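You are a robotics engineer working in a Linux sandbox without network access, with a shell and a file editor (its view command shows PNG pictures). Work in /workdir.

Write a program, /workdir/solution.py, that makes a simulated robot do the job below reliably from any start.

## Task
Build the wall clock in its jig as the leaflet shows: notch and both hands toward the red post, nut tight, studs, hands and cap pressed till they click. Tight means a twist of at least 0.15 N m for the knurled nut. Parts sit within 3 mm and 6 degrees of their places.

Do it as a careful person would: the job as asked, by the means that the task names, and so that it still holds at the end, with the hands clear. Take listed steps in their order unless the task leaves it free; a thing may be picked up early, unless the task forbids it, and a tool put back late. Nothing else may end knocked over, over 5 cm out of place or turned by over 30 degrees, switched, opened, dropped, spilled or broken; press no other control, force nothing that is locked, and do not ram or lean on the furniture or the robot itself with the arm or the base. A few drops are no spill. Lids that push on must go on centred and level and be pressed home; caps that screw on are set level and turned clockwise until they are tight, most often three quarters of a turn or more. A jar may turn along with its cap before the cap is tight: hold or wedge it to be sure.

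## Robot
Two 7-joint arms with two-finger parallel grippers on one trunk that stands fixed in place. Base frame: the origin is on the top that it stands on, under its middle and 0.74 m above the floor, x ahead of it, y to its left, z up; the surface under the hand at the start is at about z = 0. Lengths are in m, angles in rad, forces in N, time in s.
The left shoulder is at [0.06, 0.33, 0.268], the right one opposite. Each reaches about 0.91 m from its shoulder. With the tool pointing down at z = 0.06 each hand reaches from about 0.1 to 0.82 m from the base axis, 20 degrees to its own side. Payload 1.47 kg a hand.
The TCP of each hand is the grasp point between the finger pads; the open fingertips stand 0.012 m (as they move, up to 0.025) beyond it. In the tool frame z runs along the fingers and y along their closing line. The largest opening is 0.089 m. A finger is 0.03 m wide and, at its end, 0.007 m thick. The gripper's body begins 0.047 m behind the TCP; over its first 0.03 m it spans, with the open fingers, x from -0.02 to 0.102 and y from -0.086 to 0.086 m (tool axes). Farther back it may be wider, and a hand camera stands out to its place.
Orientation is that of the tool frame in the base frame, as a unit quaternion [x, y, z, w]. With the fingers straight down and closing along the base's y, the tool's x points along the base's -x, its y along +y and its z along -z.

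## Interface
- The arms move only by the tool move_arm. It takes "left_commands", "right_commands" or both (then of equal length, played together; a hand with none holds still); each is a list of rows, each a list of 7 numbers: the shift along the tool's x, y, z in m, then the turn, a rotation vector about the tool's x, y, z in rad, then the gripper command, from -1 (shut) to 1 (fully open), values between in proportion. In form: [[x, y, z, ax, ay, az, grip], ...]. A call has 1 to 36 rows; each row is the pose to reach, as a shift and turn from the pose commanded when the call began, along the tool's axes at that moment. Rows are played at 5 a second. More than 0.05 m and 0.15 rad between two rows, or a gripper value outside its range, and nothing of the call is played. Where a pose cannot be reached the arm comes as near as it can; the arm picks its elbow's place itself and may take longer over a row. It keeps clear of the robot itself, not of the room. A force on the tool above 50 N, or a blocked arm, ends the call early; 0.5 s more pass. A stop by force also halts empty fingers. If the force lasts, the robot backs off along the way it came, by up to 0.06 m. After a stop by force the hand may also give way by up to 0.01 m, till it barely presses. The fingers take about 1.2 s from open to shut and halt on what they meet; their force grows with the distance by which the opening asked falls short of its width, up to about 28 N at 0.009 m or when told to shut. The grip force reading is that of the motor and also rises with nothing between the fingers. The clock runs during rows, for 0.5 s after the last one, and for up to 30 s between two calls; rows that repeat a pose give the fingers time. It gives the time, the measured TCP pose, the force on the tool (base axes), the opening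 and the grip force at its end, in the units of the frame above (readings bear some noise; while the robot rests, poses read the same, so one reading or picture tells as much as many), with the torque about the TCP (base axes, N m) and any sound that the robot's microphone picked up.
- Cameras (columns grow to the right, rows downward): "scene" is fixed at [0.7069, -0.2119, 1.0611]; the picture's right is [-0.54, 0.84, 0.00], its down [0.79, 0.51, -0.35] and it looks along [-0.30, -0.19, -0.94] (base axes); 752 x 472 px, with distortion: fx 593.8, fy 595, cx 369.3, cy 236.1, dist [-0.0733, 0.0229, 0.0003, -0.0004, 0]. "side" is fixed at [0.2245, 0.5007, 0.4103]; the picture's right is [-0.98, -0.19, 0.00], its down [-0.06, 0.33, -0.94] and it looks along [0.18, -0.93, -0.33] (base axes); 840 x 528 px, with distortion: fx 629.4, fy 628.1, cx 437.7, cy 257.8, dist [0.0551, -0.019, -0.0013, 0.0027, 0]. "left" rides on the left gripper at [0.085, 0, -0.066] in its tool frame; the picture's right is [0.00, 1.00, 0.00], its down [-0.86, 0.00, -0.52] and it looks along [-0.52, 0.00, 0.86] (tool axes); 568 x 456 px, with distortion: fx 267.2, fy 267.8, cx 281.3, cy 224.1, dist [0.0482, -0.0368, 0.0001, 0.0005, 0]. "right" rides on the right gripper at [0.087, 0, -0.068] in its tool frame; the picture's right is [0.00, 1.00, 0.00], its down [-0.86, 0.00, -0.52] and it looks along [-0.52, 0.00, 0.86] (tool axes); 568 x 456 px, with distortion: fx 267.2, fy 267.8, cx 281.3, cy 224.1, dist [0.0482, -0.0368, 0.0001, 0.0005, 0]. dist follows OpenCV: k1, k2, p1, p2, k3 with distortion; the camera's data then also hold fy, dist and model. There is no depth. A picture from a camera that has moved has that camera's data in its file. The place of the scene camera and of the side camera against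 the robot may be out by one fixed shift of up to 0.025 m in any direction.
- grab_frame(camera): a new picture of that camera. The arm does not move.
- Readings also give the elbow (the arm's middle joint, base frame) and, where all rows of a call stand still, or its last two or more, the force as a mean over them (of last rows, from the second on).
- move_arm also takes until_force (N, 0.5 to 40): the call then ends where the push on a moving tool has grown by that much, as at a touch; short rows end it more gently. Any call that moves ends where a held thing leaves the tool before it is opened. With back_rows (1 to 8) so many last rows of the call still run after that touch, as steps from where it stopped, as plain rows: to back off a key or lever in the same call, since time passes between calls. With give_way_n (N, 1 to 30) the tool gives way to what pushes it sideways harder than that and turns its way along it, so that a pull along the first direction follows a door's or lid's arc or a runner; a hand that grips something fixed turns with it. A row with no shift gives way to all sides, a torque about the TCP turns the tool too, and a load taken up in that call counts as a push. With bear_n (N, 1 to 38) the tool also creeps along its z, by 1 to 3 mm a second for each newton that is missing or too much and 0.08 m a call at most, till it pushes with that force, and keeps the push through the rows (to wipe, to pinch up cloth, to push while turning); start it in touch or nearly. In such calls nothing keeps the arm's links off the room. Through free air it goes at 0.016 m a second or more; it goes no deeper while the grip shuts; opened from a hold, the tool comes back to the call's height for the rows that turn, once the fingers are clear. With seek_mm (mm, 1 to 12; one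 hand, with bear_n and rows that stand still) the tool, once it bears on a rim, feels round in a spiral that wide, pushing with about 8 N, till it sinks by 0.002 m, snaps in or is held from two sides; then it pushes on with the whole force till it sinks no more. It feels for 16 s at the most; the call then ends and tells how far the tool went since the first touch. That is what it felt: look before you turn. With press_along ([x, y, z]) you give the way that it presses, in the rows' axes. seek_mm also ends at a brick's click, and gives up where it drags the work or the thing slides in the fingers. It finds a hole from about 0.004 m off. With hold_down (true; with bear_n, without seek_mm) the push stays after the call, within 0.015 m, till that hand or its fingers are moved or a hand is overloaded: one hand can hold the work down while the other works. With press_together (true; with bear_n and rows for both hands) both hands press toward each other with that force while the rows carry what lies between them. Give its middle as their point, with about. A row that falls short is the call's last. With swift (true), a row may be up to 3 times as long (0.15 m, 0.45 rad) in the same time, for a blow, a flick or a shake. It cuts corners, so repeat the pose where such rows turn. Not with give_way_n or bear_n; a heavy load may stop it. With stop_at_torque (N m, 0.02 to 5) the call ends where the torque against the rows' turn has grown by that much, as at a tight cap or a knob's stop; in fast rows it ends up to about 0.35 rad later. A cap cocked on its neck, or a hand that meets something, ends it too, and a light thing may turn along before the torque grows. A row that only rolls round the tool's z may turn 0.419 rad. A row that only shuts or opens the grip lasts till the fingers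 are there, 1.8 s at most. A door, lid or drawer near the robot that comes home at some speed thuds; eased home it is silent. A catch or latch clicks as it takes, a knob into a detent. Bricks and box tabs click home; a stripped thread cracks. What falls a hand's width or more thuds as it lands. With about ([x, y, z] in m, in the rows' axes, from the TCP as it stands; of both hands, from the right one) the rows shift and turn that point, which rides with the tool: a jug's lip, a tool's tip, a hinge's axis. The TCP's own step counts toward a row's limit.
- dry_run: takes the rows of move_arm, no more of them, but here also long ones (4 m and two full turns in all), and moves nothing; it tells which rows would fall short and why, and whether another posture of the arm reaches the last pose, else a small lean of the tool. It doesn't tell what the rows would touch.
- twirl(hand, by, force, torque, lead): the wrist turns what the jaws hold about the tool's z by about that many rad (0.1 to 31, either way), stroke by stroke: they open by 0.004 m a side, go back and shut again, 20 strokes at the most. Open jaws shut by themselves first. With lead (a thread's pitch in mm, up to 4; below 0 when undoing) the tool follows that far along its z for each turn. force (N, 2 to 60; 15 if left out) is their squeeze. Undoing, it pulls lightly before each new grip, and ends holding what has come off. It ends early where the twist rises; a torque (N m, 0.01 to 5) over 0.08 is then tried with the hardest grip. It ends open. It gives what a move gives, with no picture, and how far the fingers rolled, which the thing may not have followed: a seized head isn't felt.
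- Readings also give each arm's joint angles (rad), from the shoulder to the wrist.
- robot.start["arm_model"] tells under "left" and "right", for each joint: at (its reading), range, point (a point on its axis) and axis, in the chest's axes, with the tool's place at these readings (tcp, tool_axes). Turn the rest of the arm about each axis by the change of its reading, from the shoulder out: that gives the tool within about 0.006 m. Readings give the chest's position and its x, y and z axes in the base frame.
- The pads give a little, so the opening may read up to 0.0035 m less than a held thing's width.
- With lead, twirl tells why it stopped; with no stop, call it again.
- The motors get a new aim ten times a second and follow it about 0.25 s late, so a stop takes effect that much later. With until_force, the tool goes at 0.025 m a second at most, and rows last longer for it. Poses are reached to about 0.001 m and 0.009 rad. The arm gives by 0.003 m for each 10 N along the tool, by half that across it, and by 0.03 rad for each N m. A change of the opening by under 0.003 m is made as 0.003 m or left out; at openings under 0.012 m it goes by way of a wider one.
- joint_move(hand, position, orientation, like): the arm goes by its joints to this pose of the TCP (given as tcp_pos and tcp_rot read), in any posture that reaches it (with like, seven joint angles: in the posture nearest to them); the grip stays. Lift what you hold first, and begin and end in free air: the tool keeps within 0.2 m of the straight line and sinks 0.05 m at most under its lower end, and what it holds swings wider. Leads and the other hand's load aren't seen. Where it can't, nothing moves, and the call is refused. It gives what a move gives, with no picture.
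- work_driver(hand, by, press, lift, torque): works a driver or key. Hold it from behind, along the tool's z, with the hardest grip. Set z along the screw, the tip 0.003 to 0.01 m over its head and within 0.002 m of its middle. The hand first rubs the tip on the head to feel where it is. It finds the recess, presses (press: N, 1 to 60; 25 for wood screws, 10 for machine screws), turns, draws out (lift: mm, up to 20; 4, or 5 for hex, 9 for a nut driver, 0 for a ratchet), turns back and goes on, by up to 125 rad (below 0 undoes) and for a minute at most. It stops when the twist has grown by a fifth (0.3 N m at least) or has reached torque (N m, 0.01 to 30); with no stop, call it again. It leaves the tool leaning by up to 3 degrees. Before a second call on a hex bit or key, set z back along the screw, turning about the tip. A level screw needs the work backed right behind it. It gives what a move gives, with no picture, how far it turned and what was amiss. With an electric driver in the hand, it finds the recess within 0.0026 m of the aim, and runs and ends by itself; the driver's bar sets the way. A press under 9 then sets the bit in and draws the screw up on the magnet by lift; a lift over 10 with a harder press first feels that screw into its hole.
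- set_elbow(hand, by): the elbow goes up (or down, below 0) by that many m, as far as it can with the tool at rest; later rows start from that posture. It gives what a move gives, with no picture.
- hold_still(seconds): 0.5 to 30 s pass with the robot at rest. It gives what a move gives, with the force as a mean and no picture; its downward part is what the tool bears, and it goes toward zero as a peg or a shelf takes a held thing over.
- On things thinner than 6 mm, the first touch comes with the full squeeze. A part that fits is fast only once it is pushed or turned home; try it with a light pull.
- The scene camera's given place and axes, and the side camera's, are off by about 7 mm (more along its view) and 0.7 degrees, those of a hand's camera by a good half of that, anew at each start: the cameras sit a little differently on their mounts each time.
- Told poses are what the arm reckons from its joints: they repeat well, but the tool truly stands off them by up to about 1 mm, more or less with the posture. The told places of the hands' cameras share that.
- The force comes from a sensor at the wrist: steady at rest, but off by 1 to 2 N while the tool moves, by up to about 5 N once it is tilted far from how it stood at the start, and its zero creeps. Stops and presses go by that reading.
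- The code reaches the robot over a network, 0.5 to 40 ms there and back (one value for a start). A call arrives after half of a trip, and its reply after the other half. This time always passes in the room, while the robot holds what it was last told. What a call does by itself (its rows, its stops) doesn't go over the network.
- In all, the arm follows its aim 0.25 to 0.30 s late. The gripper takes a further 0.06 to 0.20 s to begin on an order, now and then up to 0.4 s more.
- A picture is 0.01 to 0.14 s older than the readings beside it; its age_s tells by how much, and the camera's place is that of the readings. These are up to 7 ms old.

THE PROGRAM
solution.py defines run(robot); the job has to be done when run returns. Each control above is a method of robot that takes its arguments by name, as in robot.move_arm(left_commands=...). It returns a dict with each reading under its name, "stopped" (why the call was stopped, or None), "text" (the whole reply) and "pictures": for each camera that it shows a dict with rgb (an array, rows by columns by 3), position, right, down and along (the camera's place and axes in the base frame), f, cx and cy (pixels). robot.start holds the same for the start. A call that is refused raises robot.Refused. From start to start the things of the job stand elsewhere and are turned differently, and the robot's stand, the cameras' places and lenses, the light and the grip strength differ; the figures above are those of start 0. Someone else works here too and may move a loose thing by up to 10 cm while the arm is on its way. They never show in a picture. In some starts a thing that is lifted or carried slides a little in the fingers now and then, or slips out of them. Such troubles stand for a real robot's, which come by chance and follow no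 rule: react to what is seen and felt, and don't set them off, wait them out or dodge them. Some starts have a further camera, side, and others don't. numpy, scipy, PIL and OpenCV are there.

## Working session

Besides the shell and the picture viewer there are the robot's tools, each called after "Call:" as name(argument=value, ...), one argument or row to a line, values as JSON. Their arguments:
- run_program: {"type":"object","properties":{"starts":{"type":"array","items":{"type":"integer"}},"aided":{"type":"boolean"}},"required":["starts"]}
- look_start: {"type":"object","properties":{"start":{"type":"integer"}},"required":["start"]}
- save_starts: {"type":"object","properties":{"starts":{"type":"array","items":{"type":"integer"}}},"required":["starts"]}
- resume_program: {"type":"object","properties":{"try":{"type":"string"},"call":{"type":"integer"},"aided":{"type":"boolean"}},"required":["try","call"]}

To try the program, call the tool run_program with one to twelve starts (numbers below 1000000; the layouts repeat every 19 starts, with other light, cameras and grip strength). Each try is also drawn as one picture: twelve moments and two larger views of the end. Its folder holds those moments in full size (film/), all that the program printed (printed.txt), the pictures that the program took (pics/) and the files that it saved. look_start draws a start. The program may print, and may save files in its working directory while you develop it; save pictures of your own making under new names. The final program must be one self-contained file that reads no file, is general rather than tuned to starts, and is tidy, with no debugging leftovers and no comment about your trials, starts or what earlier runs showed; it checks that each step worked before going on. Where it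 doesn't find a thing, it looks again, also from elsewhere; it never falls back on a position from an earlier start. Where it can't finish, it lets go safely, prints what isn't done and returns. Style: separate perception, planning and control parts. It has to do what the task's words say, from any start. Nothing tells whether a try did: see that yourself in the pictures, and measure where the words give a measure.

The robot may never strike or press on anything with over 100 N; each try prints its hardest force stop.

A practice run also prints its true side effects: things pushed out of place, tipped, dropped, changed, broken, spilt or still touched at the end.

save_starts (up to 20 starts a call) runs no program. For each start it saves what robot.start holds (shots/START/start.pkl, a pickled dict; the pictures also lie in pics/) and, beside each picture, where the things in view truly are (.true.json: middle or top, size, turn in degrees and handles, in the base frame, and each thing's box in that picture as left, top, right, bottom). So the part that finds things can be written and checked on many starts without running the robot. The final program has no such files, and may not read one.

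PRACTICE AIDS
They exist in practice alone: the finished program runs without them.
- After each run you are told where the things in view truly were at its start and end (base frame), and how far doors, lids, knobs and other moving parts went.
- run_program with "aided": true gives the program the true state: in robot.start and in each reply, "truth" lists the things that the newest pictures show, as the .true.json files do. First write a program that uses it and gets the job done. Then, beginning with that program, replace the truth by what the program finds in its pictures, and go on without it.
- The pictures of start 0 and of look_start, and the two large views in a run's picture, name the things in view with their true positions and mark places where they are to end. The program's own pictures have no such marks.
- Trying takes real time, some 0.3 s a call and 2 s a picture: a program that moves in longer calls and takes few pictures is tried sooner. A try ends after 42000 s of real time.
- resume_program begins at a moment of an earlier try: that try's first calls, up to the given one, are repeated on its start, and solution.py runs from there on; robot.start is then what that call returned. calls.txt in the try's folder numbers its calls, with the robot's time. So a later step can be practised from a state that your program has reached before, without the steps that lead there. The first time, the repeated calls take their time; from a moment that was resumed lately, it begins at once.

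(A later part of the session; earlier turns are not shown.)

View /workdir/view/m.png

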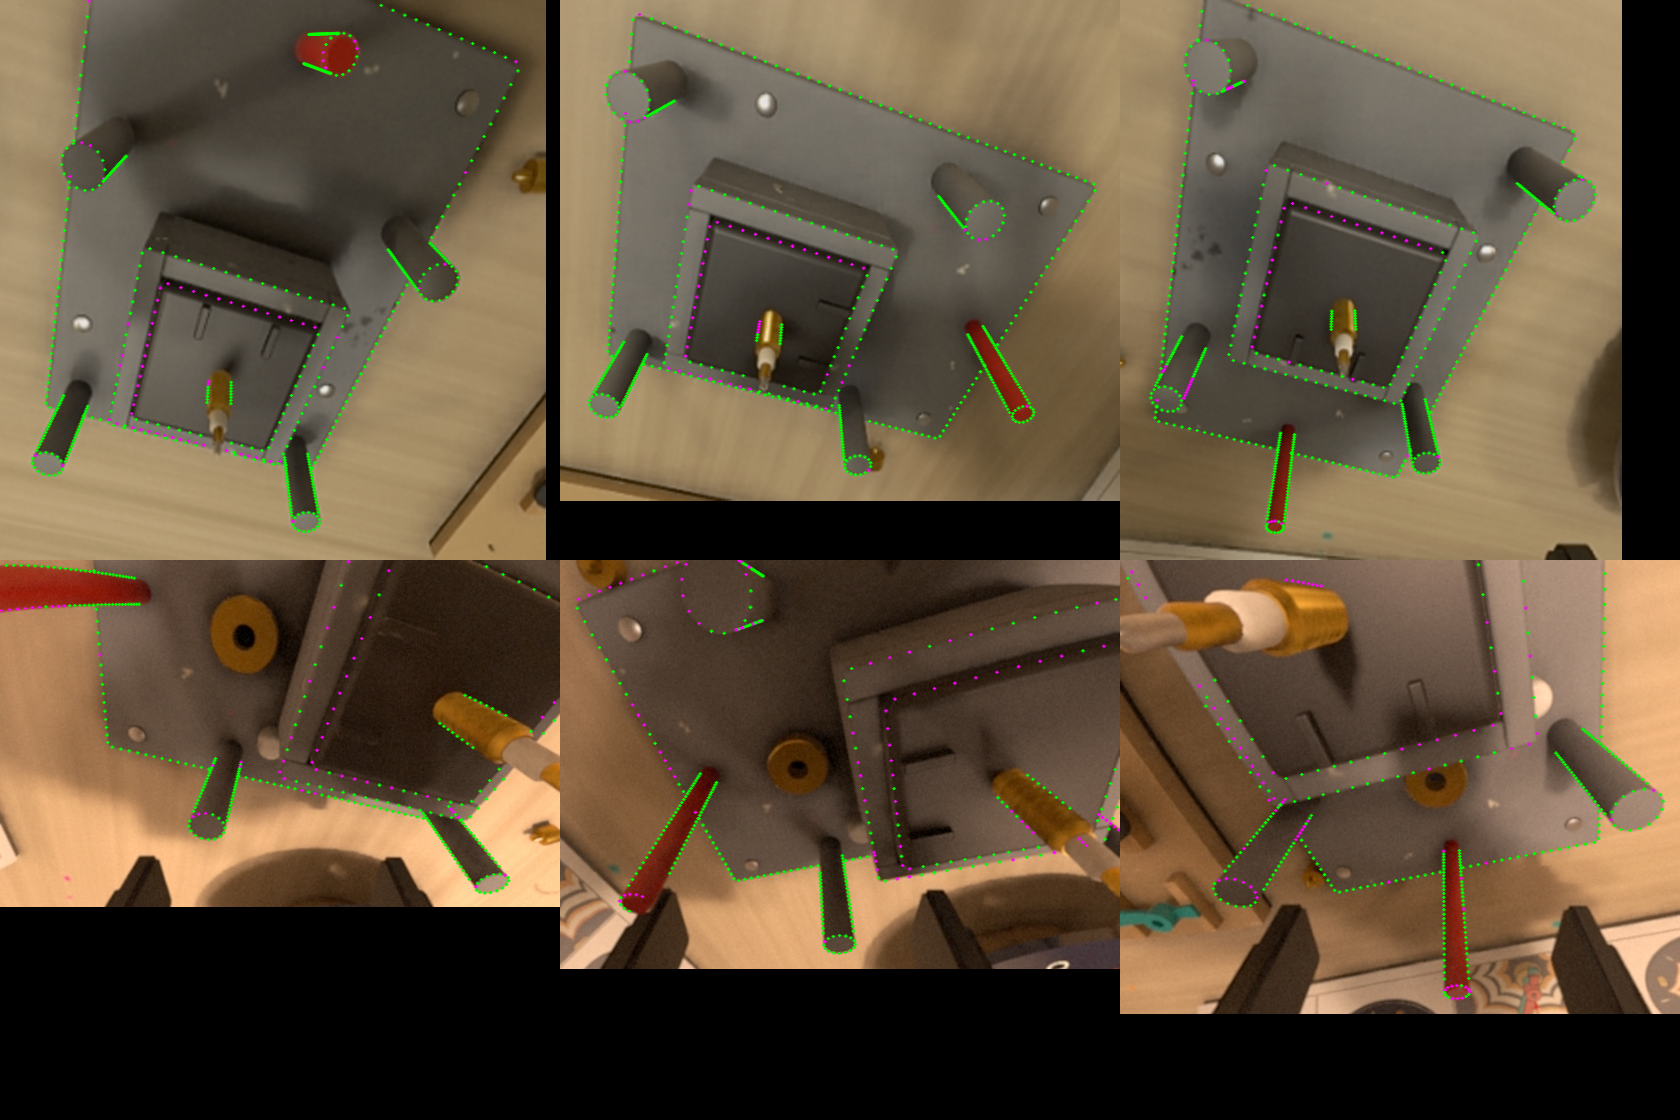

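```bash
cd /workdir && ls && wc -l src/*.py dev/*.py
```

```text
dev
pics
runs
shots
solution.py
src
start0
view
   136 src/00_head.py
    55 src/10_models.py
   256 src/20_perception.py
   176 src/30_planning.py
   133 src/40_control.py
    47 dev/aid.py
    11 dev/build.py
    38 dev/cam.py
    60 dev/dv.py
    19 dev/e1.py
    30 dev/e2.py
    35 dev/e3.py
    29 dev/e4.py
    41 dev/e5.py
    45 dev/lib0.py
     8 dev/mont.py
    15 dev/pk.py
   756 dev/sol.py
    15 dev/summ.py
    11 dev/truth.py
  1916 total
```

```bash
cd /workdir && cat src/00_head.py src/10_models.py src/20_perception.py
```

```text
"""Builds the wall clock in its jig with the arm that stands nearer to it.

The file has five parts: geometry and the kit's dimensions, perception, planning, control and the job itself.
Lengths are in metres, angles in radians, forces in newtons. A pose is a 4 x 4 matrix in the base frame.
"""
import itertools
from dataclasses import dataclass, field

import cv2
import numpy as np
from scipy import ndimage
from scipy.optimize import least_squares
from scipy.spatial.transform import Rotation
import pickle, time, traceback  #DBG
np.set_printoptions(precision=4, suppress=True, linewidth=250)  #DBG
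_LOG = {'file': None, 'n': 0, 't0': time.time(), 't': 0, 'calls': 0}  #DBG
def log(*a):  #DBG
    if _LOG['file'] is None: _LOG['file'] = open('log.txt', 'w', buffering=1)  #DBG
    print('[%d %.0f %.0f]' % (_LOG['calls'], _LOG['t'], time.time() - _LOG['t0']), *a, file=_LOG['file'])  #DBG
def mm(v): return np.round(np.asarray(v, float) * 1e3, 2)  #DBG

# ======================================================================================================================
# Geometry
# ======================================================================================================================

X, Y, Z = np.eye(3)


class Trouble(Exception):
    """A step could not be done."""


def unit(vector):
    vector = np.asarray(vector, float)
    return vector / np.linalg.norm(vector, axis=-1, keepdims=True)


def wrap(angle):
    return (angle + np.pi) % (2 * np.pi) - np.pi


def make_pose(position=(0, 0, 0), turn=None):
    """The pose with this position and this turn, given as a matrix or as a rotation vector."""
    pose = np.eye(4)
    pose[:3, 3] = position
    if turn is not None:
        turn = np.asarray(turn, float)
        pose[:3, :3] = turn if turn.ndim == 2 else cv2.Rodrigues(turn)[0]
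    return pose


def flat_pose(x, y, yaw=0.0, z=0.0):
    return make_pose((x, y, z), yaw * Z)


def inverse(pose):
    return make_pose(-pose[:3, :3].T @ pose[:3, 3], pose[:3, :3].T)


def place(pose, points):
    """Points given in the frame of a pose, expressed in the frame that the pose is given in."""
    return np.asarray(points, float) @ pose[:3, :3].T + pose[:3, 3]


def shifted(pose, shift):
    return make_pose(shift) @ pose


def turned(pose, point, turn):
    """The pose turned by a rotation vector about a point."""
    point = np.asarray(point, float)
    return make_pose(point, turn) @ make_pose(-point) @ pose


def turn_of(pose):
    return Rotation.from_matrix(pose[..., :3, :3]).as_rotvec()


def yaw_of(pose):
    return np.arctan2(pose[1, 0], pose[0, 0])


def heading(yaw):
    return np.array([np.cos(yaw), np.sin(yaw), 0.0])


def hand_down(position, yaw, lean=0.0):
    """A tool pose with the fingers down and the camera on the side `yaw`; with `lean` the wrist goes that way too."""
    return flat_pose(*position[:2], yaw, position[2]) @ make_pose(turn=lean * Y) @ make_pose(turn=np.pi * X)


@dataclass
class Box:
    pose: np.ndarray
    half: np.ndarray

    @classmethod
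    def spanning(cls, frame, low, high):
        low, high = np.array(low, float), np.array(high, float)
        return cls(frame @ make_pose((low + high) / 2), (high - low) / 2)

    def distance(self, points):
        over = np.abs((points - self.pose[:3, 3]) @ self.pose[:3, :3]) - self.half
        return np.linalg.norm(np.maximum(over, 0), axis=-1) + np.minimum(over.max(-1), 0)


@dataclass
class Column:
    """An upright cylinder."""
    centre: np.ndarray
    radius: float
    low: float
    high: float

    def distance(self, points):
        side = np.hypot(points[..., 0] - self.centre[0], points[..., 1] - self.centre[1]) - self.radius
        ends = np.maximum(self.low - points[..., 2], points[..., 2] - self.high)
        return np.hypot(np.maximum(side, 0), np.maximum(ends, 0)) + np.minimum(np.maximum(side, ends), 0)


@dataclass
class Balls:
    """Spheres, as rows of centre and radius."""
    rows: np.ndarray

    def distance(self, points):
        return np.min([np.linalg.norm(points - row[:3], axis=-1) - row[3] for row in self.rows], axis=0)


def distance_to(solids, points):
    nearest = np.full(np.shape(points)[:-1], np.inf)
    for solid in solids:
        nearest = np.minimum(nearest, solid.distance(points))
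    return nearest


# ----------------------------------------------------------------------------------------------------------------------
# Dimensions. The jig's frame lies on the table under the shaft, with x toward the red post.
# ----------------------------------------------------------------------------------------------------------------------

PLATE_LOW, PLATE_HIGH = (-0.07, -0.07, 0.0), (0.115, 0.07, 0.01)
POSTS = [(x, y) for x in (-0.055, 0.055) for y in (-0.055, 0.055)]
POST_RADIUS, POST_TOP = 0.006, 0.065
RED_POST, RED_POST_RADIUS, RED_POST_TOP = (0.0985, 0.0), 0.003, 0.08
HOUSING_HALF, HOUSING_TOP = 0.0345, 0.055
MOVEMENT_HALF, MOVEMENT_TOP = 0.028, 0.061
SHAFT_TIP = 0.105

BOARD_HALF, BOARD_TOP, RIDGE_TOP = (0.08, 0.125), 0.014, 0.022

FACE_RADIUS, FACE_THICKNESS = 0.1, 0.006
STAND_RADIUS, STAND_TOP = 0.045, 0.04

FULL_OPENING = 0.089
FINGER_HALF_WIDTH = 0.015


def fingertip(opening):
    """How far the fingertips stand beyond the TCP."""
    return float(np.interp(opening, [0, 0.008, 0.025, 0.04, 0.06, 0.089], [0.0244, 0.025, 0.0252, 0.0241, 0.021, 0.0124]))


def gripper_balls(opening):
    """Spheres that fill the gripper, in the tool frame; those of the fingers come first."""
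    tip, half = fingertip(opening), opening / 2
    rows = []
    for side, (back, radius) in itertools.product((-1, 1), ((0.003, 0.0035), (0.009, 0.0035), (0.018, 0.006),
                                                           (0.027, 0.006), (0.036, 0.006), (0.045, 0.008))):
        rows += [(x, side * (half + radius), tip - back, radius)
                 for x in np.linspace(-1, 1, 6 if radius < 0.005 else 4) * (FINGER_HALF_WIDTH - 0.85 * radius)]
    joint, knuckle = np.array([half + 0.01, tip - 0.055]), np.array([0.043 + 0.362 * opening, -0.043 - 0.36 * opening])
    for side, x, share in itertools.product((-1, 1), (-0.006, 0.006), np.linspace(0, 1, 4)):
        y, z = joint + share * (knuckle - joint)
        rows.append((x, side * y, z, 0.01))
    rows += [(x, y, -0.063, 0.013) for x in (-0.01, 0.01) for y in (-0.036, -0.012, 0.012, 0.036)]
    rows += [(0, y, z, 0.028) for y in (-0.021, 0.021) for z in (-0.085, -0.11, -0.135)]
    rows += [(-0.043, y, z, 0.012) for y in (-0.007, 0.007) for z in (-0.093, -0.117)]
    rows += [(0.087, 0, -0.087, 0.023), (0.058, 0, -0.112, 0.012)]
    rows += [(0, 0, z, 0.04) for z in (-0.17, -0.21, -0.25)]
    return np.array(rows)


def jig_solids(jig):
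    return [Box.spanning(jig, PLATE_LOW, PLATE_HIGH),
            Box.spanning(jig, (-HOUSING_HALF, -HOUSING_HALF, 0), (HOUSING_HALF, HOUSING_HALF, HOUSING_TOP)),
            Box.spanning(jig, (-MOVEMENT_HALF, -MOVEMENT_HALF, 0), (MOVEMENT_HALF, MOVEMENT_HALF, MOVEMENT_TOP)),
            Column(jig[:2, 3], 0.004, 0, SHAFT_TIP),
            Column(place(jig, (*RED_POST, 0)), RED_POST_RADIUS, 0, RED_POST_TOP),
            *[Column(place(jig, (*post, 0)), POST_RADIUS, 0, POST_TOP) for post in POSTS]]


# ======================================================================================================================
# Perception
# ======================================================================================================================

class View:
    """A picture and the camera that took it. `mount` corrects the camera's told place; `tool` is the hand it rides on."""

    def __init__(self, picture, mount=np.eye(4), tool=None, opening=FULL_OPENING):
        self.image = np.asarray(picture["rgb"], np.float32)
        self.size = np.array(self.image.shape[1::-1])
        axes = np.array([picture["right"], picture["down"], picture["along"]], float).T
        self.told = make_pose(picture["position"], Rotation.from_matrix(axes).as_matrix())
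        self.pose = self.told @ mount
        self.focal = np.array([picture["f"], picture.get("fy", picture["f"])], float)
        self.centre = np.array([picture["cx"], picture["cy"]], float)
        self.distortion = np.array(picture.get("dist", np.zeros(5)), float)
        self.tool, self.opening = tool, opening

    @property
    def eye(self):
        return self.pose[:3, 3]

    def project(self, points, pose=None):
        """Pixels of points in the base frame; those behind or far beside the camera land outside the picture."""
        pose = self.pose if pose is None else pose
        local = (np.asarray(points, float) - pose[:3, 3]) @ pose[:3, :3]
        depth = np.maximum(local[..., 2], np.hypot(local[..., 0], local[..., 1]) / 1.7 + 1e-9)
        x, y = local[..., 0] / depth, local[..., 1] / depth
        k1, k2, p1, p2, k3 = self.distortion
        square = x * x + y * y
        capped = np.minimum(square, 1.9)
        radial = 1 + capped * (k1 + capped * (k2 + capped * k3))
        return np.stack([x * radial + 2 * p1 * x * y + p2 * (square + 2 * x * x),
                         y * radial + 2 * p2 * x * y + p1 * (square + 2 * y * y)], -1) * self.focal + self.centre

    def rays(self, pixels):
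        pixels = np.asarray(pixels, float)
        flat = cv2.undistortPoints(((pixels - self.centre) / self.focal).reshape(-1, 1, 2), np.eye(3), self.distortion)
        return unit(np.c_[flat.reshape(-1, 2), np.ones(len(flat))] @ self.pose[:3, :3].T).reshape(*pixels.shape[:-1], 3)

    def on_level(self, pixels, height):
        rays = self.rays(pixels)
        return self.eye + rays * ((height - self.eye[2]) / np.minimum(rays[..., 2], -1e-6))[..., None]

    def scale(self, point):
        """Pixels per metre at a point."""
        return self.focal[0] / max((point - self.eye) @ self.pose[:3, 2], 0.02)

    def open_area(self, margin=0.002):
        """1 where the gripper does not stand in the picture, else 0."""
        area = np.ones(self.image.shape[:2], np.float32)
        if self.tool is not None:
            balls = gripper_balls(self.opening)
            balls = balls[(balls[:, 2] > -0.08) & (balls[:, 0] < 0.03)]
            centres = place(self.tool, balls[:, :3])
            for centre, pixel, radius in zip(centres, self.project(centres), balls[:, 3]):
                cv2.circle(area, tuple(np.round(pixel).astype(int).tolist()),
                           int(1.1 * (radius + margin) * self.scale(centre)), 0, -1)
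        return area

    def sees(self, points, solids, margin=0.002):
        """Which points lie in the picture, with neither the gripper nor a solid in front."""
        points = np.asarray(points, float)
        toward = self.eye - points
        length = np.linalg.norm(toward, axis=-1, keepdims=True)
        seen = sample(self.open_area(margin), self.project(points)) > 0.99
        if solids and seen.any():
            steps = np.minimum(np.geomspace(0.0015, 0.4, 45)[:, None, None], length[seen] * 0.9)
            seen[seen] = distance_to(solids, points[seen] + steps * (toward / length)[seen]).min(0) > -0.0002
        return seen


def sample(image, pixels):
    """Interpolated values of an image at pixels of any shape; 0 outside."""
    flat = np.asarray(pixels, np.float32).reshape(-1, 2)
    padded = np.pad(flat, ((0, -len(flat) % 512), (0, 0))).reshape(-1, 512, 2) if len(flat) else np.zeros((1, 1, 2), "f")
    values = cv2.remap(image, padded, None, cv2.INTER_LINEAR, borderMode=cv2.BORDER_CONSTANT)
    return values.reshape(-1, *image.shape[2:])[:len(flat)].reshape(*np.shape(pixels)[:-1], *image.shape[2:])


# ----------------------------------------------------------------------------------------------------------------------
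# Fitting the edges of a known shape to pictures
# ----------------------------------------------------------------------------------------------------------------------

class Outline:
    """The edges of a shape, in the shape's own frame."""

    def __init__(self, spacing):
        self.spacing = spacing
        self.fixed, self.columns = [], []

    def line(self, start, end):
        start, end = np.array(start, float), np.array(end, float)
        count = max(2, int(np.linalg.norm(end - start) / self.spacing))
        shares = (np.arange(count)[:, None] + 0.5) / count
        self.fixed.append((start + shares * (end - start), np.tile(unit(end - start), (count, 1))))
        return self

    def polygon(self, corners, z):
        for start, end in zip(corners, [*corners[1:], corners[0]]):
            self.line((*start, z), (*end, z))
        return self

    def rectangle(self, low, high, z):
        return self.polygon([(low[0], low[1]), (high[0], low[1]), (high[0], high[1]), (low[0], high[1])], z)

    def circle(self, centre, radius, z, start=0.0, end=2 * np.pi):
        count = max(int(radius * (end - start) / self.spacing), int(2.6 * (end - start)), 2)
        angles = start + (np.arange(count) + 0.5) / count * (end - start)
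        cos, sin = np.cos(angles), np.sin(angles)
        self.fixed.append((np.c_[centre[0] + radius * cos, centre[1] + radius * sin, 0 * cos + z], np.c_[-sin, cos, 0 * cos]))
        return self

    def column(self, centre, radius, low, high):
        """The two sides of an upright cylinder, which depend on where it is seen from."""
        self.columns.append((np.array([*centre, 0.0]), radius, low, high))
        return self

    def seen_from(self, eye):
        """Points on the edges and their directions; every edge runs counter-clockwise round what it bounds."""
        parts = list(self.fixed)
        for centre, radius, low, high in self.columns:
            away = (eye - centre)[:2]
            if np.linalg.norm(away) > 2 * radius:
                count = max(3, int(2 * (high - low) / self.spacing))
                heights = low + (np.arange(count)[:, None] + 0.5) / count * (high - low)
                for side in (-1, 1):
                    yaw = np.arctan2(away[1], away[0]) + side * np.arccos(radius / np.linalg.norm(away))
                    parts.append((centre + radius * heading(yaw) + heights * Z, np.tile(side * Z, (count, 1))))
        self.ids = np.concatenate([np.full(len(p[0]), i) for i, p in enumerate(parts)])  #DBG
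        return np.concatenate([part[0] for part in parts]), np.concatenate([part[1] for part in parts])


class Edges:
    """The visible edge points of an outline in one view, and where the picture shows them."""

    def __init__(self, view, outline, pose, solids, image=None, margin=0.002):
        points, directions = outline.seen_from(place(inverse(pose), view.eye))
        seen = view.sees(place(pose, points), solids, margin)
        self.view, self.points, self.directions = view, points[seen], directions[seen]
        self.image = view.image if image is None else image
        self.found = self.normals = self.weights = None
        self.ids = outline.ids[seen]  #DBG

    def contrast(self, pixels, normals):
        """The step in colour across edges with these normals."""
        along = normals[..., ::-1] * (1, -1)
        step = sum(sample(self.image, pixels + 0.75 * normals + slide * along)
                   - sample(self.image, pixels - 0.75 * normals + slide * along) for slide in (-1.0, 0.0, 1.0)) / 3
        inside = np.all((pixels > 2) & (pixels < self.view.size - 3), -1)
        return (np.maximum(step, 0) if self.image.ndim == 2 else np.linalg.norm(step, axis=-1)) * inside

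    def projected(self, pose, camera=None):
        pixels = self.view.project(place(pose, self.points), camera)
        along = self.view.project(place(pose, self.points + 1e-4 * self.directions), camera) - pixels + 1e-9
        return pixels, unit(along[:, ::-1] * (1, -1))

    def best_shift(self, pose, reach):
        """The shift in the picture, of at most `reach` pixels, at which the edges match best, and that match."""
        pixels, normals = self.projected(pose)
        steps = np.arange(-reach, reach + 0.1, 1.0 if reach < 12 else 1.5)
        shifts = np.stack(np.meshgrid(steps, steps), -1).reshape(-1, 1, 2)
        every = slice(None, None, len(pixels) // 200 + 1)
        match = np.minimum(self.contrast(pixels[every] + shifts, normals[every]), 14).mean(1)
        return shifts[np.argmax(match), 0], match.max()

    def search(self, pose, reach, camera=None, shift=0.0):
        """Looks across each edge point, `reach` pixels either way, for the nearest clear edge."""
        pixels, self.normals = self.projected(pose, camera)
        pixels = pixels + shift
        offsets = np.arange(-reach - 0.5, reach + 0.6, 0.5)
        strength = self.contrast(pixels[:, None] + offsets[:, None] * self.normals[:, None], self.normals[:, None])
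        left, middle, right = strength[:, :-2], strength[:, 1:-1], strength[:, 2:]
        merit = np.sqrt(middle) * ((middle >= left) & (middle > right)) * np.exp(-0.5 * (offsets[1:-1] / reach) ** 2)
        rows, best = np.arange(len(pixels)), np.argmax(merit, 1)
        left, middle, right = left[rows, best], middle[rows, best], right[rows, best]
        fine = np.clip((right - left) / np.maximum(2 * middle - left - right, 1e-6) / 2, -0.5, 0.5)
        self.found = pixels + (offsets[1:-1][best] + 0.5 * fine)[:, None] * self.normals
        self.weights = np.clip((middle - 3) / 14, 0, 1) * (merit[rows, best] > 0)

    def errors(self, pose, camera=None):
        return ((self.view.project(place(pose, self.points), camera) - self.found) * self.normals).sum(1)

    def support(self, pose, camera=None, within=0.8):
        """The share of the edge points that the picture bears out."""
        return float(np.mean((np.abs(self.errors(pose, camera)) < within) & (self.weights > 0.2))) if len(self.points) else 0.0


def refine(edge_sets, model, spreads, reaches=(4, 2.5, 1.5), shifts=None):
    """Finds the parameters for which `model` (parameters, index of the view -> pose, camera pose) fits the edges.

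    `spreads` tells how far each parameter is likely to be from 0."""
    spreads = np.array(spreads, float)
    values = np.zeros(len(spreads))
    for stage, reach in enumerate(reaches):
        for index, edges in enumerate(edge_sets):
            pose, camera = model(values * spreads, index)
            edges.search(pose, reach, camera, shifts[index] if shifts and not stage else 0.0)
        weights = np.concatenate([edges.weights for edges in edge_sets])

        def errors(trial):
            return np.concatenate([edges.errors(*model(trial * spreads, index)) for index, edges in enumerate(edge_sets)])

        for iteration in range(5):
            error = errors(values)
            if iteration in (0, 2):
                slope = np.stack([errors(values + 1e-3 * step) - error for step in np.eye(len(values))], 1) / 1e-3
            tolerance = 0.3 * reach if stage or iteration or not shifts else 1e3
            trust = 2.0 * weights / (1 + (error / tolerance) ** 2)
            values -= np.linalg.solve(slope.T @ (slope * trust[:, None]) + np.eye(len(values)), slope.T @ (trust * error) + values)
    return values * spreads


def fit_outline(views, outline, guess, solids=(), spreads=(0.004, 0.004, 0.001, 0.001, 0.001, 0.05), reach=0, filter=None,
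                reaches=(4, 2.5, 1.5), margin=0.002):
    """The pose near the guess at which an outline fits the views, and the share of its edges that was found."""
    edge_sets = [Edges(view, outline, guess, solids, filter and filter(view), margin) for view in views]
    edge_sets = [edges for edges in edge_sets if len(edges.points) >= 8]
    if not edge_sets:
        return guess, 0.0
    shifts = [edges.best_shift(guess, reach)[0] for edges in edge_sets] if reach else None
    change = refine(edge_sets, lambda p, index: (guess @ make_pose(p[:3], p[3:]), None), spreads, reaches, shifts)
    pose = guess @ make_pose(change[:3], change[3:])
    _LOG['edges'] = (edge_sets, pose)  #DBG
    return pose, float(np.average([edges.support(pose) for edges in edge_sets], weights=[len(e.points) for e in edge_sets]))


def jig_outline():
    outline = Outline(0.004).rectangle(PLATE_LOW, PLATE_HIGH, PLATE_HIGH[2])
    outline.rectangle((-HOUSING_HALF,) * 2, (HOUSING_HALF,) * 2, HOUSING_TOP)
    for post in POSTS:
        outline.circle(post, POST_RADIUS, POST_TOP).column(post, POST_RADIUS, 0.02, POST_TOP - 0.002)
    return outline.column(RED_POST, RED_POST_RADIUS, 0.015, RED_POST_TOP - 0.002)


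def calibrate(views, jig):
    """The hand camera's correction and the jig's pose, from views of the jig with the wrist turned in various ways."""
    mount = inverse(views[0].told) @ views[0].pose
    for reach in (21, 0):
        edge_sets = [Edges(view, jig_outline(), jig, jig_solids(jig), margin=0.008 if reach else 0.003) for view in views]
        shifts = [edges.best_shift(jig, reach)[0] for edges in edge_sets] if reach else None

        def model(p, index):
            camera = views[index].told @ mount @ make_pose(p[:3], p[3:6])
            return jig @ flat_pose(*p[6:9]), shifted(camera, p[9 + 3 * index:12 + 3 * index])

        spreads = [0.006] * 3 + [0.012] * 3 + [0.01, 0.01, 0.05] + [0.0001] * 3 * len(views)
        change = refine(edge_sets, model, spreads, (6, 4, 3) if reach else (3, 2, 1.5), shifts)
        support = np.mean([edges.support(*model(change, index)) for index, edges in enumerate(edge_sets)])
        _LOG['calib'] = (edge_sets, [model(change, i) for i in range(len(views))], change)  #DBG
        mount, jig = mount @ make_pose(change[:3], change[3:6]), jig @ flat_pose(*change[6:9])
        for view in views:
            view.pose = view.told @ mount
    return mount, jig, support
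```

```bash
cd /workdir && cat src/30_planning.py src/40_control.py
```

```text
# ======================================================================================================================
# Planning
# ======================================================================================================================

class Kinematics:
    """Forward and inverse kinematics of one arm, for many postures at a time."""

    def __init__(self, start, side):
        model = start["arm_model"][side]
        chest = make_pose(start["chest position"], np.array(start["chest axes"], float).T)
        self.reference = np.array(model["at"], float)
        self.limits = np.array(model["range"], float)
        self.points = place(chest, model["point"])
        self.axes = unit(np.array(model["axis"], float) @ chest[:3, :3].T)
        self.shoulder = self.points[0]
        self.tool = chest @ make_pose(model["tcp"], Rotation.from_matrix(np.array(model["tool_axes"]).T).as_matrix())
        self.cross = np.cross(self.axes[:, None], -np.eye(3))
        elbow, wrist = self.points[3], self.points[5]
        forearm = self.axes[4] * ((elbow - wrist) @ self.axes[4])
        self.link_balls = [(2, self.shoulder + share * (self.points[2] - self.shoulder), 0.075) for share in (0.4, 0.7)]
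        self.link_balls += [(3, elbow, 0.105), (3, wrist + 0.85 * forearm, 0.075)]
        self.link_balls += [(4, wrist + share * forearm, 0.06) for share in (0.6, 0.4, 0.2)]
        self.link_balls += [(5, wrist + share * self.axes[5], 0.048) for share in (-0.04, 0.0, 0.04)]

    def links(self, postures):
        """How each link has moved away from the reference posture: (n, 7, 4, 4)."""
        angles = (np.atleast_2d(postures) - self.reference)[..., None, None]
        steps = np.tile(np.eye(4), (len(angles), 7, 1, 1))
        steps[..., :3, :3] += np.sin(angles) * self.cross + (1 - np.cos(angles)) * (self.cross @ self.cross)
        steps[..., :3, 3] = self.points - np.einsum("njab,jb->nja", steps[..., :3, :3], self.points)
        for joint in range(1, 7):
            steps[:, joint] = steps[:, joint - 1] @ steps[:, joint]
        return steps

    def forward(self, postures):
        return self.links(postures)[:, 6] @ self.tool

    def balls(self, postures, tool_balls):
        """Centres (n, m, 3) and radii (m) of the spheres that fill the arm's links and then the tool."""
        links = self.links(postures)
        tools = links[:, 6] @ self.tool
        on_links = np.stack([links[:, j, :3, :3] @ point + links[:, j, :3, 3] for j, point, _ in self.link_balls], 1)
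        on_tool = np.einsum("nab,mb->nma", tools[:, :3, :3], tool_balls[:, :3]) + tools[:, None, :3, 3]
        return np.concatenate([on_links, on_tool], 1), np.r_[[r for _, _, r in self.link_balls], tool_balls[:, 3]]

    def solve(self, targets, seeds, steps=45, settle=0.12):
        """Postures for the target poses, from one seed each, and whether they reach them."""
        postures = np.array(seeds, float)
        low, high = self.limits.T
        for step in range(steps):
            links = self.links(postures)
            tools = links[:, 6] @ self.tool
            error = np.c_[targets[:, :3, 3] - tools[:, :3, 3],
                          0.25 * turn_of(targets[:, :3, :3] @ tools[:, :3, :3].transpose(0, 2, 1))]
            axes = np.einsum("njab,jb->nja", links[..., :3, :3], self.axes)
            points = np.einsum("njab,jb->nja", links[..., :3, :3], self.points) + links[..., :3, 3]
            jacobian = np.concatenate([np.cross(axes, tools[:, None, :3, 3] - points), 0.25 * axes], 2).transpose(0, 2, 1)
            wish = np.maximum(low + 0.45 - postures, 0) - np.maximum(postures - high + 0.45, 0)
            wish[:, 2] -= settle * (postures[:, 2] - seeds[:, 2])
            wish *= step < steps - 8
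            rest = error - np.einsum("nij,nj->ni", jacobian, wish)
            weights = np.linalg.solve(jacobian @ jacobian.transpose(0, 2, 1) + 2e-4 * np.eye(6), rest[..., None])
            change = wish + (jacobian.transpose(0, 2, 1) @ weights)[..., 0]
            change /= np.maximum(1, np.abs(change).max(1, keepdims=True) / 0.4)
            postures = np.clip(postures + change, low + 0.08, high - 0.08)
        return postures, np.linalg.norm(error, axis=1) < 5e-4

    def seeds(self, target):
        """Elbow-up postures that face the target, with the wrist set in various ways."""
        upright = target[2, 2] < -0.8
        wrist = place(target, (0, 0, -0.25)) - self.shoulder
        facing = np.arctan2(wrist[1], wrist[0]) * np.sign(self.axes[0, 2])
        wrists = [(0.0, 1.2)] if upright else [(0.0, 1.2), (0.0, -0.6), (1.5, 1.2), (-1.5, 1.2)]
        return np.array([(facing, 0.1, swivel, 2.0, roll, pitch, spin)
                         for swivel in (0.0, -0.7, 0.7) for roll, pitch in wrists for spin in (-2.0, 0.0, 2.0)])


class Planner:
    """Finds postures and joint paths that keep the arm, the gripper and its load clear of the room."""

    LINK_MARGIN = 0.012

    def __init__(self, kinematics):
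        self.kinematics = kinematics
        self.own_base = [Column(kinematics.shoulder, 0.068, 0, 0.17), Balls(np.array([[*kinematics.shoulder, 0.105]]))]

    def clearance(self, postures, tool_balls, solids):
        """The least gap between the arm and the solids in each posture; the links count as a little thicker."""
        centres, radii = self.kinematics.balls(postures, tool_balls)
        gaps = distance_to(solids, centres)
        gaps[:, 5:] = np.minimum(gaps[:, 5:], distance_to(self.own_base, centres[:, 5:]))
        gaps[:, :len(self.kinematics.link_balls)] -= self.LINK_MARGIN
        return (gaps - radii).min(1)

    def strain(self, postures):
        """How awkward postures are: elbow swung out, joints near their limits, arm stretched."""
        low, high = self.kinematics.limits.T
        room = np.minimum(postures - low, high - postures)
        return (0.6 * postures[:, 2] ** 2 + 12 * (np.maximum(0.45 - room, 0) ** 2).sum(1)
                + 6 * np.maximum(0.75 - postures[:, 3], 0) ** 2)

    def postures(self, chains, tool_balls, solids, near, margin=0.0):
        """For each chain of poses that the arm is to pass in one sweep: (cost, postures), or (inf, None)."""
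        chains = np.array(chains)
        seeds = [self.kinematics.seeds(chain[0]) for chain in chains]
        owner = np.repeat(np.arange(len(chains)), [len(group) for group in seeds])
        postures, cost, found = np.concatenate(seeds), np.zeros(len(owner)), []
        for stage in range(chains.shape[1]):
            before = postures
            postures, good = self.kinematics.solve(chains[owner, stage], before, steps=20 if stage else 45)
            if stage:
                good &= np.abs(postures - before).max(1) < 1.0
            if good.any():
                good[good] = self.clearance(postures[good], tool_balls, solids) > margin
            found = [earlier[good] for earlier in found + [postures]]
            owner, postures = owner[good], postures[good]
            cost = np.maximum(cost[good], self.strain(postures))
            if not len(owner):
                return [(np.inf, None)] * len(chains)
        cost += 0.03 * np.abs(found[0] - near).sum(1)
        best = [(np.inf, None)] * len(chains)
        for index in np.argsort(-cost):
            best[owner[index]] = (cost[index], [stage[index] for stage in found])
        return best

    def path(self, start, goal, tool_balls, solids, margin=0.012):
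        """Postures between which straight joint moves lead from start to goal, or None."""
        at_start, at_goal = self.clearance(np.array([start, goal]), tool_balls, solids) - 0.001

        def free(first, last):
            line = np.linspace(first, last, int(np.abs(last - first).max() / 0.035) + 2)
            needed = np.minimum(margin, np.minimum(at_start + 0.02 * np.abs(line - start).max(1),
                                                   at_goal + 0.02 * np.abs(line - goal).max(1)))
            return bool(np.all(self.clearance(line, tool_balls, solids) > needed))

        if free(start, goal):
            return [start, goal]
        for rise in (0.04, 0.1, 0.18, 0.28):
            ends = np.array([start, goal])
            above, reached = self.kinematics.solve(make_pose(rise * Z) @ self.kinematics.forward(ends), ends)
            route = [start, *above[reached], goal]
            if all(free(*leg) for leg in zip(route, route[1:])):
                return self.shorten(route, free)
        return self.explore(start, goal, free)

    def explore(self, start, goal, free):
        """Grows a random tree from either end until the two meet."""
        random = np.random.default_rng(0)
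        low, high = self.kinematics.limits.T
        low = np.maximum(low + 0.1, np.minimum(start, goal) - 0.9)
        high = np.minimum(high - 0.1, np.maximum(start, goal) + 0.9)
        trees = [[[start]], [[goal]]]
        for attempt in range(700):
            mine, other = trees[attempt % 2], trees[1 - attempt % 2]
            aim = random.uniform(low, high)
            branch = min(mine, key=lambda route: np.linalg.norm(route[-1] - aim))
            node = branch[-1] + (aim - branch[-1]) * min(1, random.uniform(0.2, 1.0) / np.linalg.norm(aim - branch[-1]))
            if not free(branch[-1], node):
                continue
            mine.append(branch + [node])
            partner = min(other, key=lambda route: np.linalg.norm(route[-1] - node))
            if free(node, partner[-1]):
                route = mine[-1] + partner[::-1]
                return self.shorten(route[::-1] if attempt % 2 else route, free)
        return None

    @staticmethod
    def shorten(route, free):
        short, index = [route[0]], 0
        while index < len(route) - 1:
            index = next(ahead for ahead in range(len(route) - 1, index, -1)
                         if ahead == index + 1 or free(route[index], route[ahead]))
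            short.append(route[index])
        return short


# ======================================================================================================================
# Control
# ======================================================================================================================

class Arm:
    """Moves one arm and keeps its latest readings."""

    def __init__(self, robot, side):
        self.robot, self.side = robot, side
        self.reply = robot.start
        self.kinematics = Kinematics(robot.start, side)
        self.planner = Planner(self.kinematics)
        self.aim = self.pose
        self.grip = self.grip_for(self.opening)

    @property
    def pose(self):
        return make_pose(self.reading("tcp_pos"), Rotation.from_quat(self.reading("tcp_rot")).as_matrix())

    @property
    def posture(self):
        return self.reading("joint angles")

    @property
    def opening(self):
        return float(self.reading("gripper_width"))

    @property
    def force(self):
        return self.reading("wrist_force")

    def reading(self, name):
        return np.array(self.reply[f"{self.side}_{name}"], float)

    @staticmethod
    def grip_for(opening):
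        return float(np.clip(2 * opening / FULL_OPENING - 1, -1, 1))

    def call(self, control, aim, **arguments):
        """Runs a control and keeps track of the commanded pose, from which the next rows count."""
        _LOG['calls'] += 1  #DBG
        self.reply = getattr(self.robot, control)(**arguments)
        _LOG['t'] = self.reply['t']  #DBG
        miss = np.eye(4) if aim is None else inverse(aim) @ self.pose
        off_course = np.linalg.norm(miss[:3, 3]) > 0.0016 or np.linalg.norm(turn_of(miss)) > 0.02
        self.aim = self.pose if aim is None or off_course else aim
        log('   ', control, {k: v for k, v in arguments.items() if 'commands' not in k and k not in ('position', 'orientation', 'like', 'hand')} or '', 'p', mm(self.pose[:3, 3]), 'OFF %s %.3f' % (mm(miss[:3, 3]), np.linalg.norm(turn_of(miss))) if off_course else '', 'F', self.force, 'w', mm(self.opening), ' | '.join(l for l in self.reply['text'].split('\n') if not l.startswith(('t:', 'left_', 'right_', 'chest')) and 'joints allow' not in l))  #DBG
        return self.reply

    def play(self, poses, **options):
        """Passes the poses, one a row."""
        back = inverse(self.aim)
        rows = [[*map(float, (back @ pose)[:3, 3]), *map(float, turn_of(back @ pose)), self.grip] for pose in poses]
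        return self.call("move_arm", poses[-1], **{f"{self.side}_commands": rows}, **options)

    def line(self, target, stride=0.03, swing=0.12, about=(0, 0, 0)):
        """Poses that lead from the commanded pose to the target while the tool's point `about` goes straight."""
        start, end = self.aim @ make_pose(about), target @ make_pose(about)
        step = inverse(start) @ end
        shift, turn = step[:3, 3], turn_of(step)
        count = int(np.ceil(max(np.linalg.norm(shift) / stride, np.linalg.norm(turn) / swing, 1)))
        count = max(min(count, 34), int(np.linalg.norm(shift) / 0.04) + 1, int(np.linalg.norm(turn) / 0.13) + 1)
        return [start @ make_pose(shift * share, turn * share) @ make_pose(-np.array(about))
                for share in np.arange(1, count + 1) / count]

    def move(self, target, stride=0.03, swing=0.12, about=(0, 0, 0), rest=0, **options):
        """Goes straight to the target pose and tells whether it got there."""
        poses = self.line(target, stride, swing, about)
        reply = self.play(poses + poses[-1:] * rest, **options)
        return not reply["stopped"] and np.linalg.norm(self.pose[:3, 3] - target[:3, 3]) < 0.003

    def shift(self, shift, **options):
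        return self.move(shifted(self.aim, shift), **options)

    def settle(self, target, away, tolerance=0.00025, about=(0, 0, 0)):
        """Comes up to the target from `away` again and again until the tool's point `about` lands squarely on it."""
        axis, wanted = unit(away), place(target, about)
        aim = target
        for attempt in range(8):
            self.play(self.line(shifted(aim, away)) + [aim, aim])
            miss = place(self.pose, about) - wanted
            across = miss - axis * (miss @ axis)
            if np.linalg.norm(across) < tolerance * (1 + attempt / 6):
                break
            aim = shifted(aim, -across * (0.8 if np.linalg.norm(across) > 0.0006 else 0.35))
        return miss

    def touch(self, shift, force=3.0, stride=0.001):
        """Feels along the shift and tells whether it met something."""
        target = shifted(self.aim, shift)
        start = self.aim
        touched = bool(self.play(self.line(target, stride), until_force=force)["stopped"])
        if touched:
            way = unit(shift)
            self.aim = shifted(start, way * ((self.pose[:3, 3] - start[:3, 3]) @ way))
        return touched

    def set_opening(self, opening):
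        self.grip = self.grip_for(opening)
        self.play([self.aim])

    def wait(self, seconds=0.6):
        self.call("hold_still", self.aim, seconds=seconds)

    def follow(self, route, target):
        """Passes the postures of a route by joint moves and ends at the target pose."""
        stops = []
        for first, last in zip(route, route[1:]):
            ends = self.kinematics.forward(np.linspace(first, last, 5))[:, :3, 3]
            length = np.linalg.norm(np.diff(ends, axis=0), axis=1).sum()
            sag = min(ends[0, 2], ends[-1, 2]) - ends[:, 2].min()
            count = int(max(length / 0.4, np.abs(last - first)[:6].max() / 1.3, min(sag / 0.02, 2))) + 1
            stops += list(np.linspace(first, last, count + 1)[1:])
        poses = [*self.kinematics.forward(np.array(stops))[:-1], target]
        for posture, pose in zip(stops, poses):
            try:
                self.call("joint_move", pose, hand=self.side, position=[*map(float, pose[:3, 3])],
                          orientation=[*map(float, Rotation.from_matrix(pose[:3, :3]).as_quat())],
                          like=[*map(float, posture)])
            except self.robot.Refused as refusal:
                log('refused', refusal, posture)  #DBG
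                return False
            if np.abs(self.posture - posture).max() > 0.25: log('POSTURE differs', self.posture, posture)  #DBG
            if self.reply["stopped"]:
                return False
        return True

    def picture(self, camera=None):
        camera = camera or self.side
        _LOG['calls'] += 1  #DBG
        return self.robot.grab_frame(camera=camera)["pictures"][camera]
```

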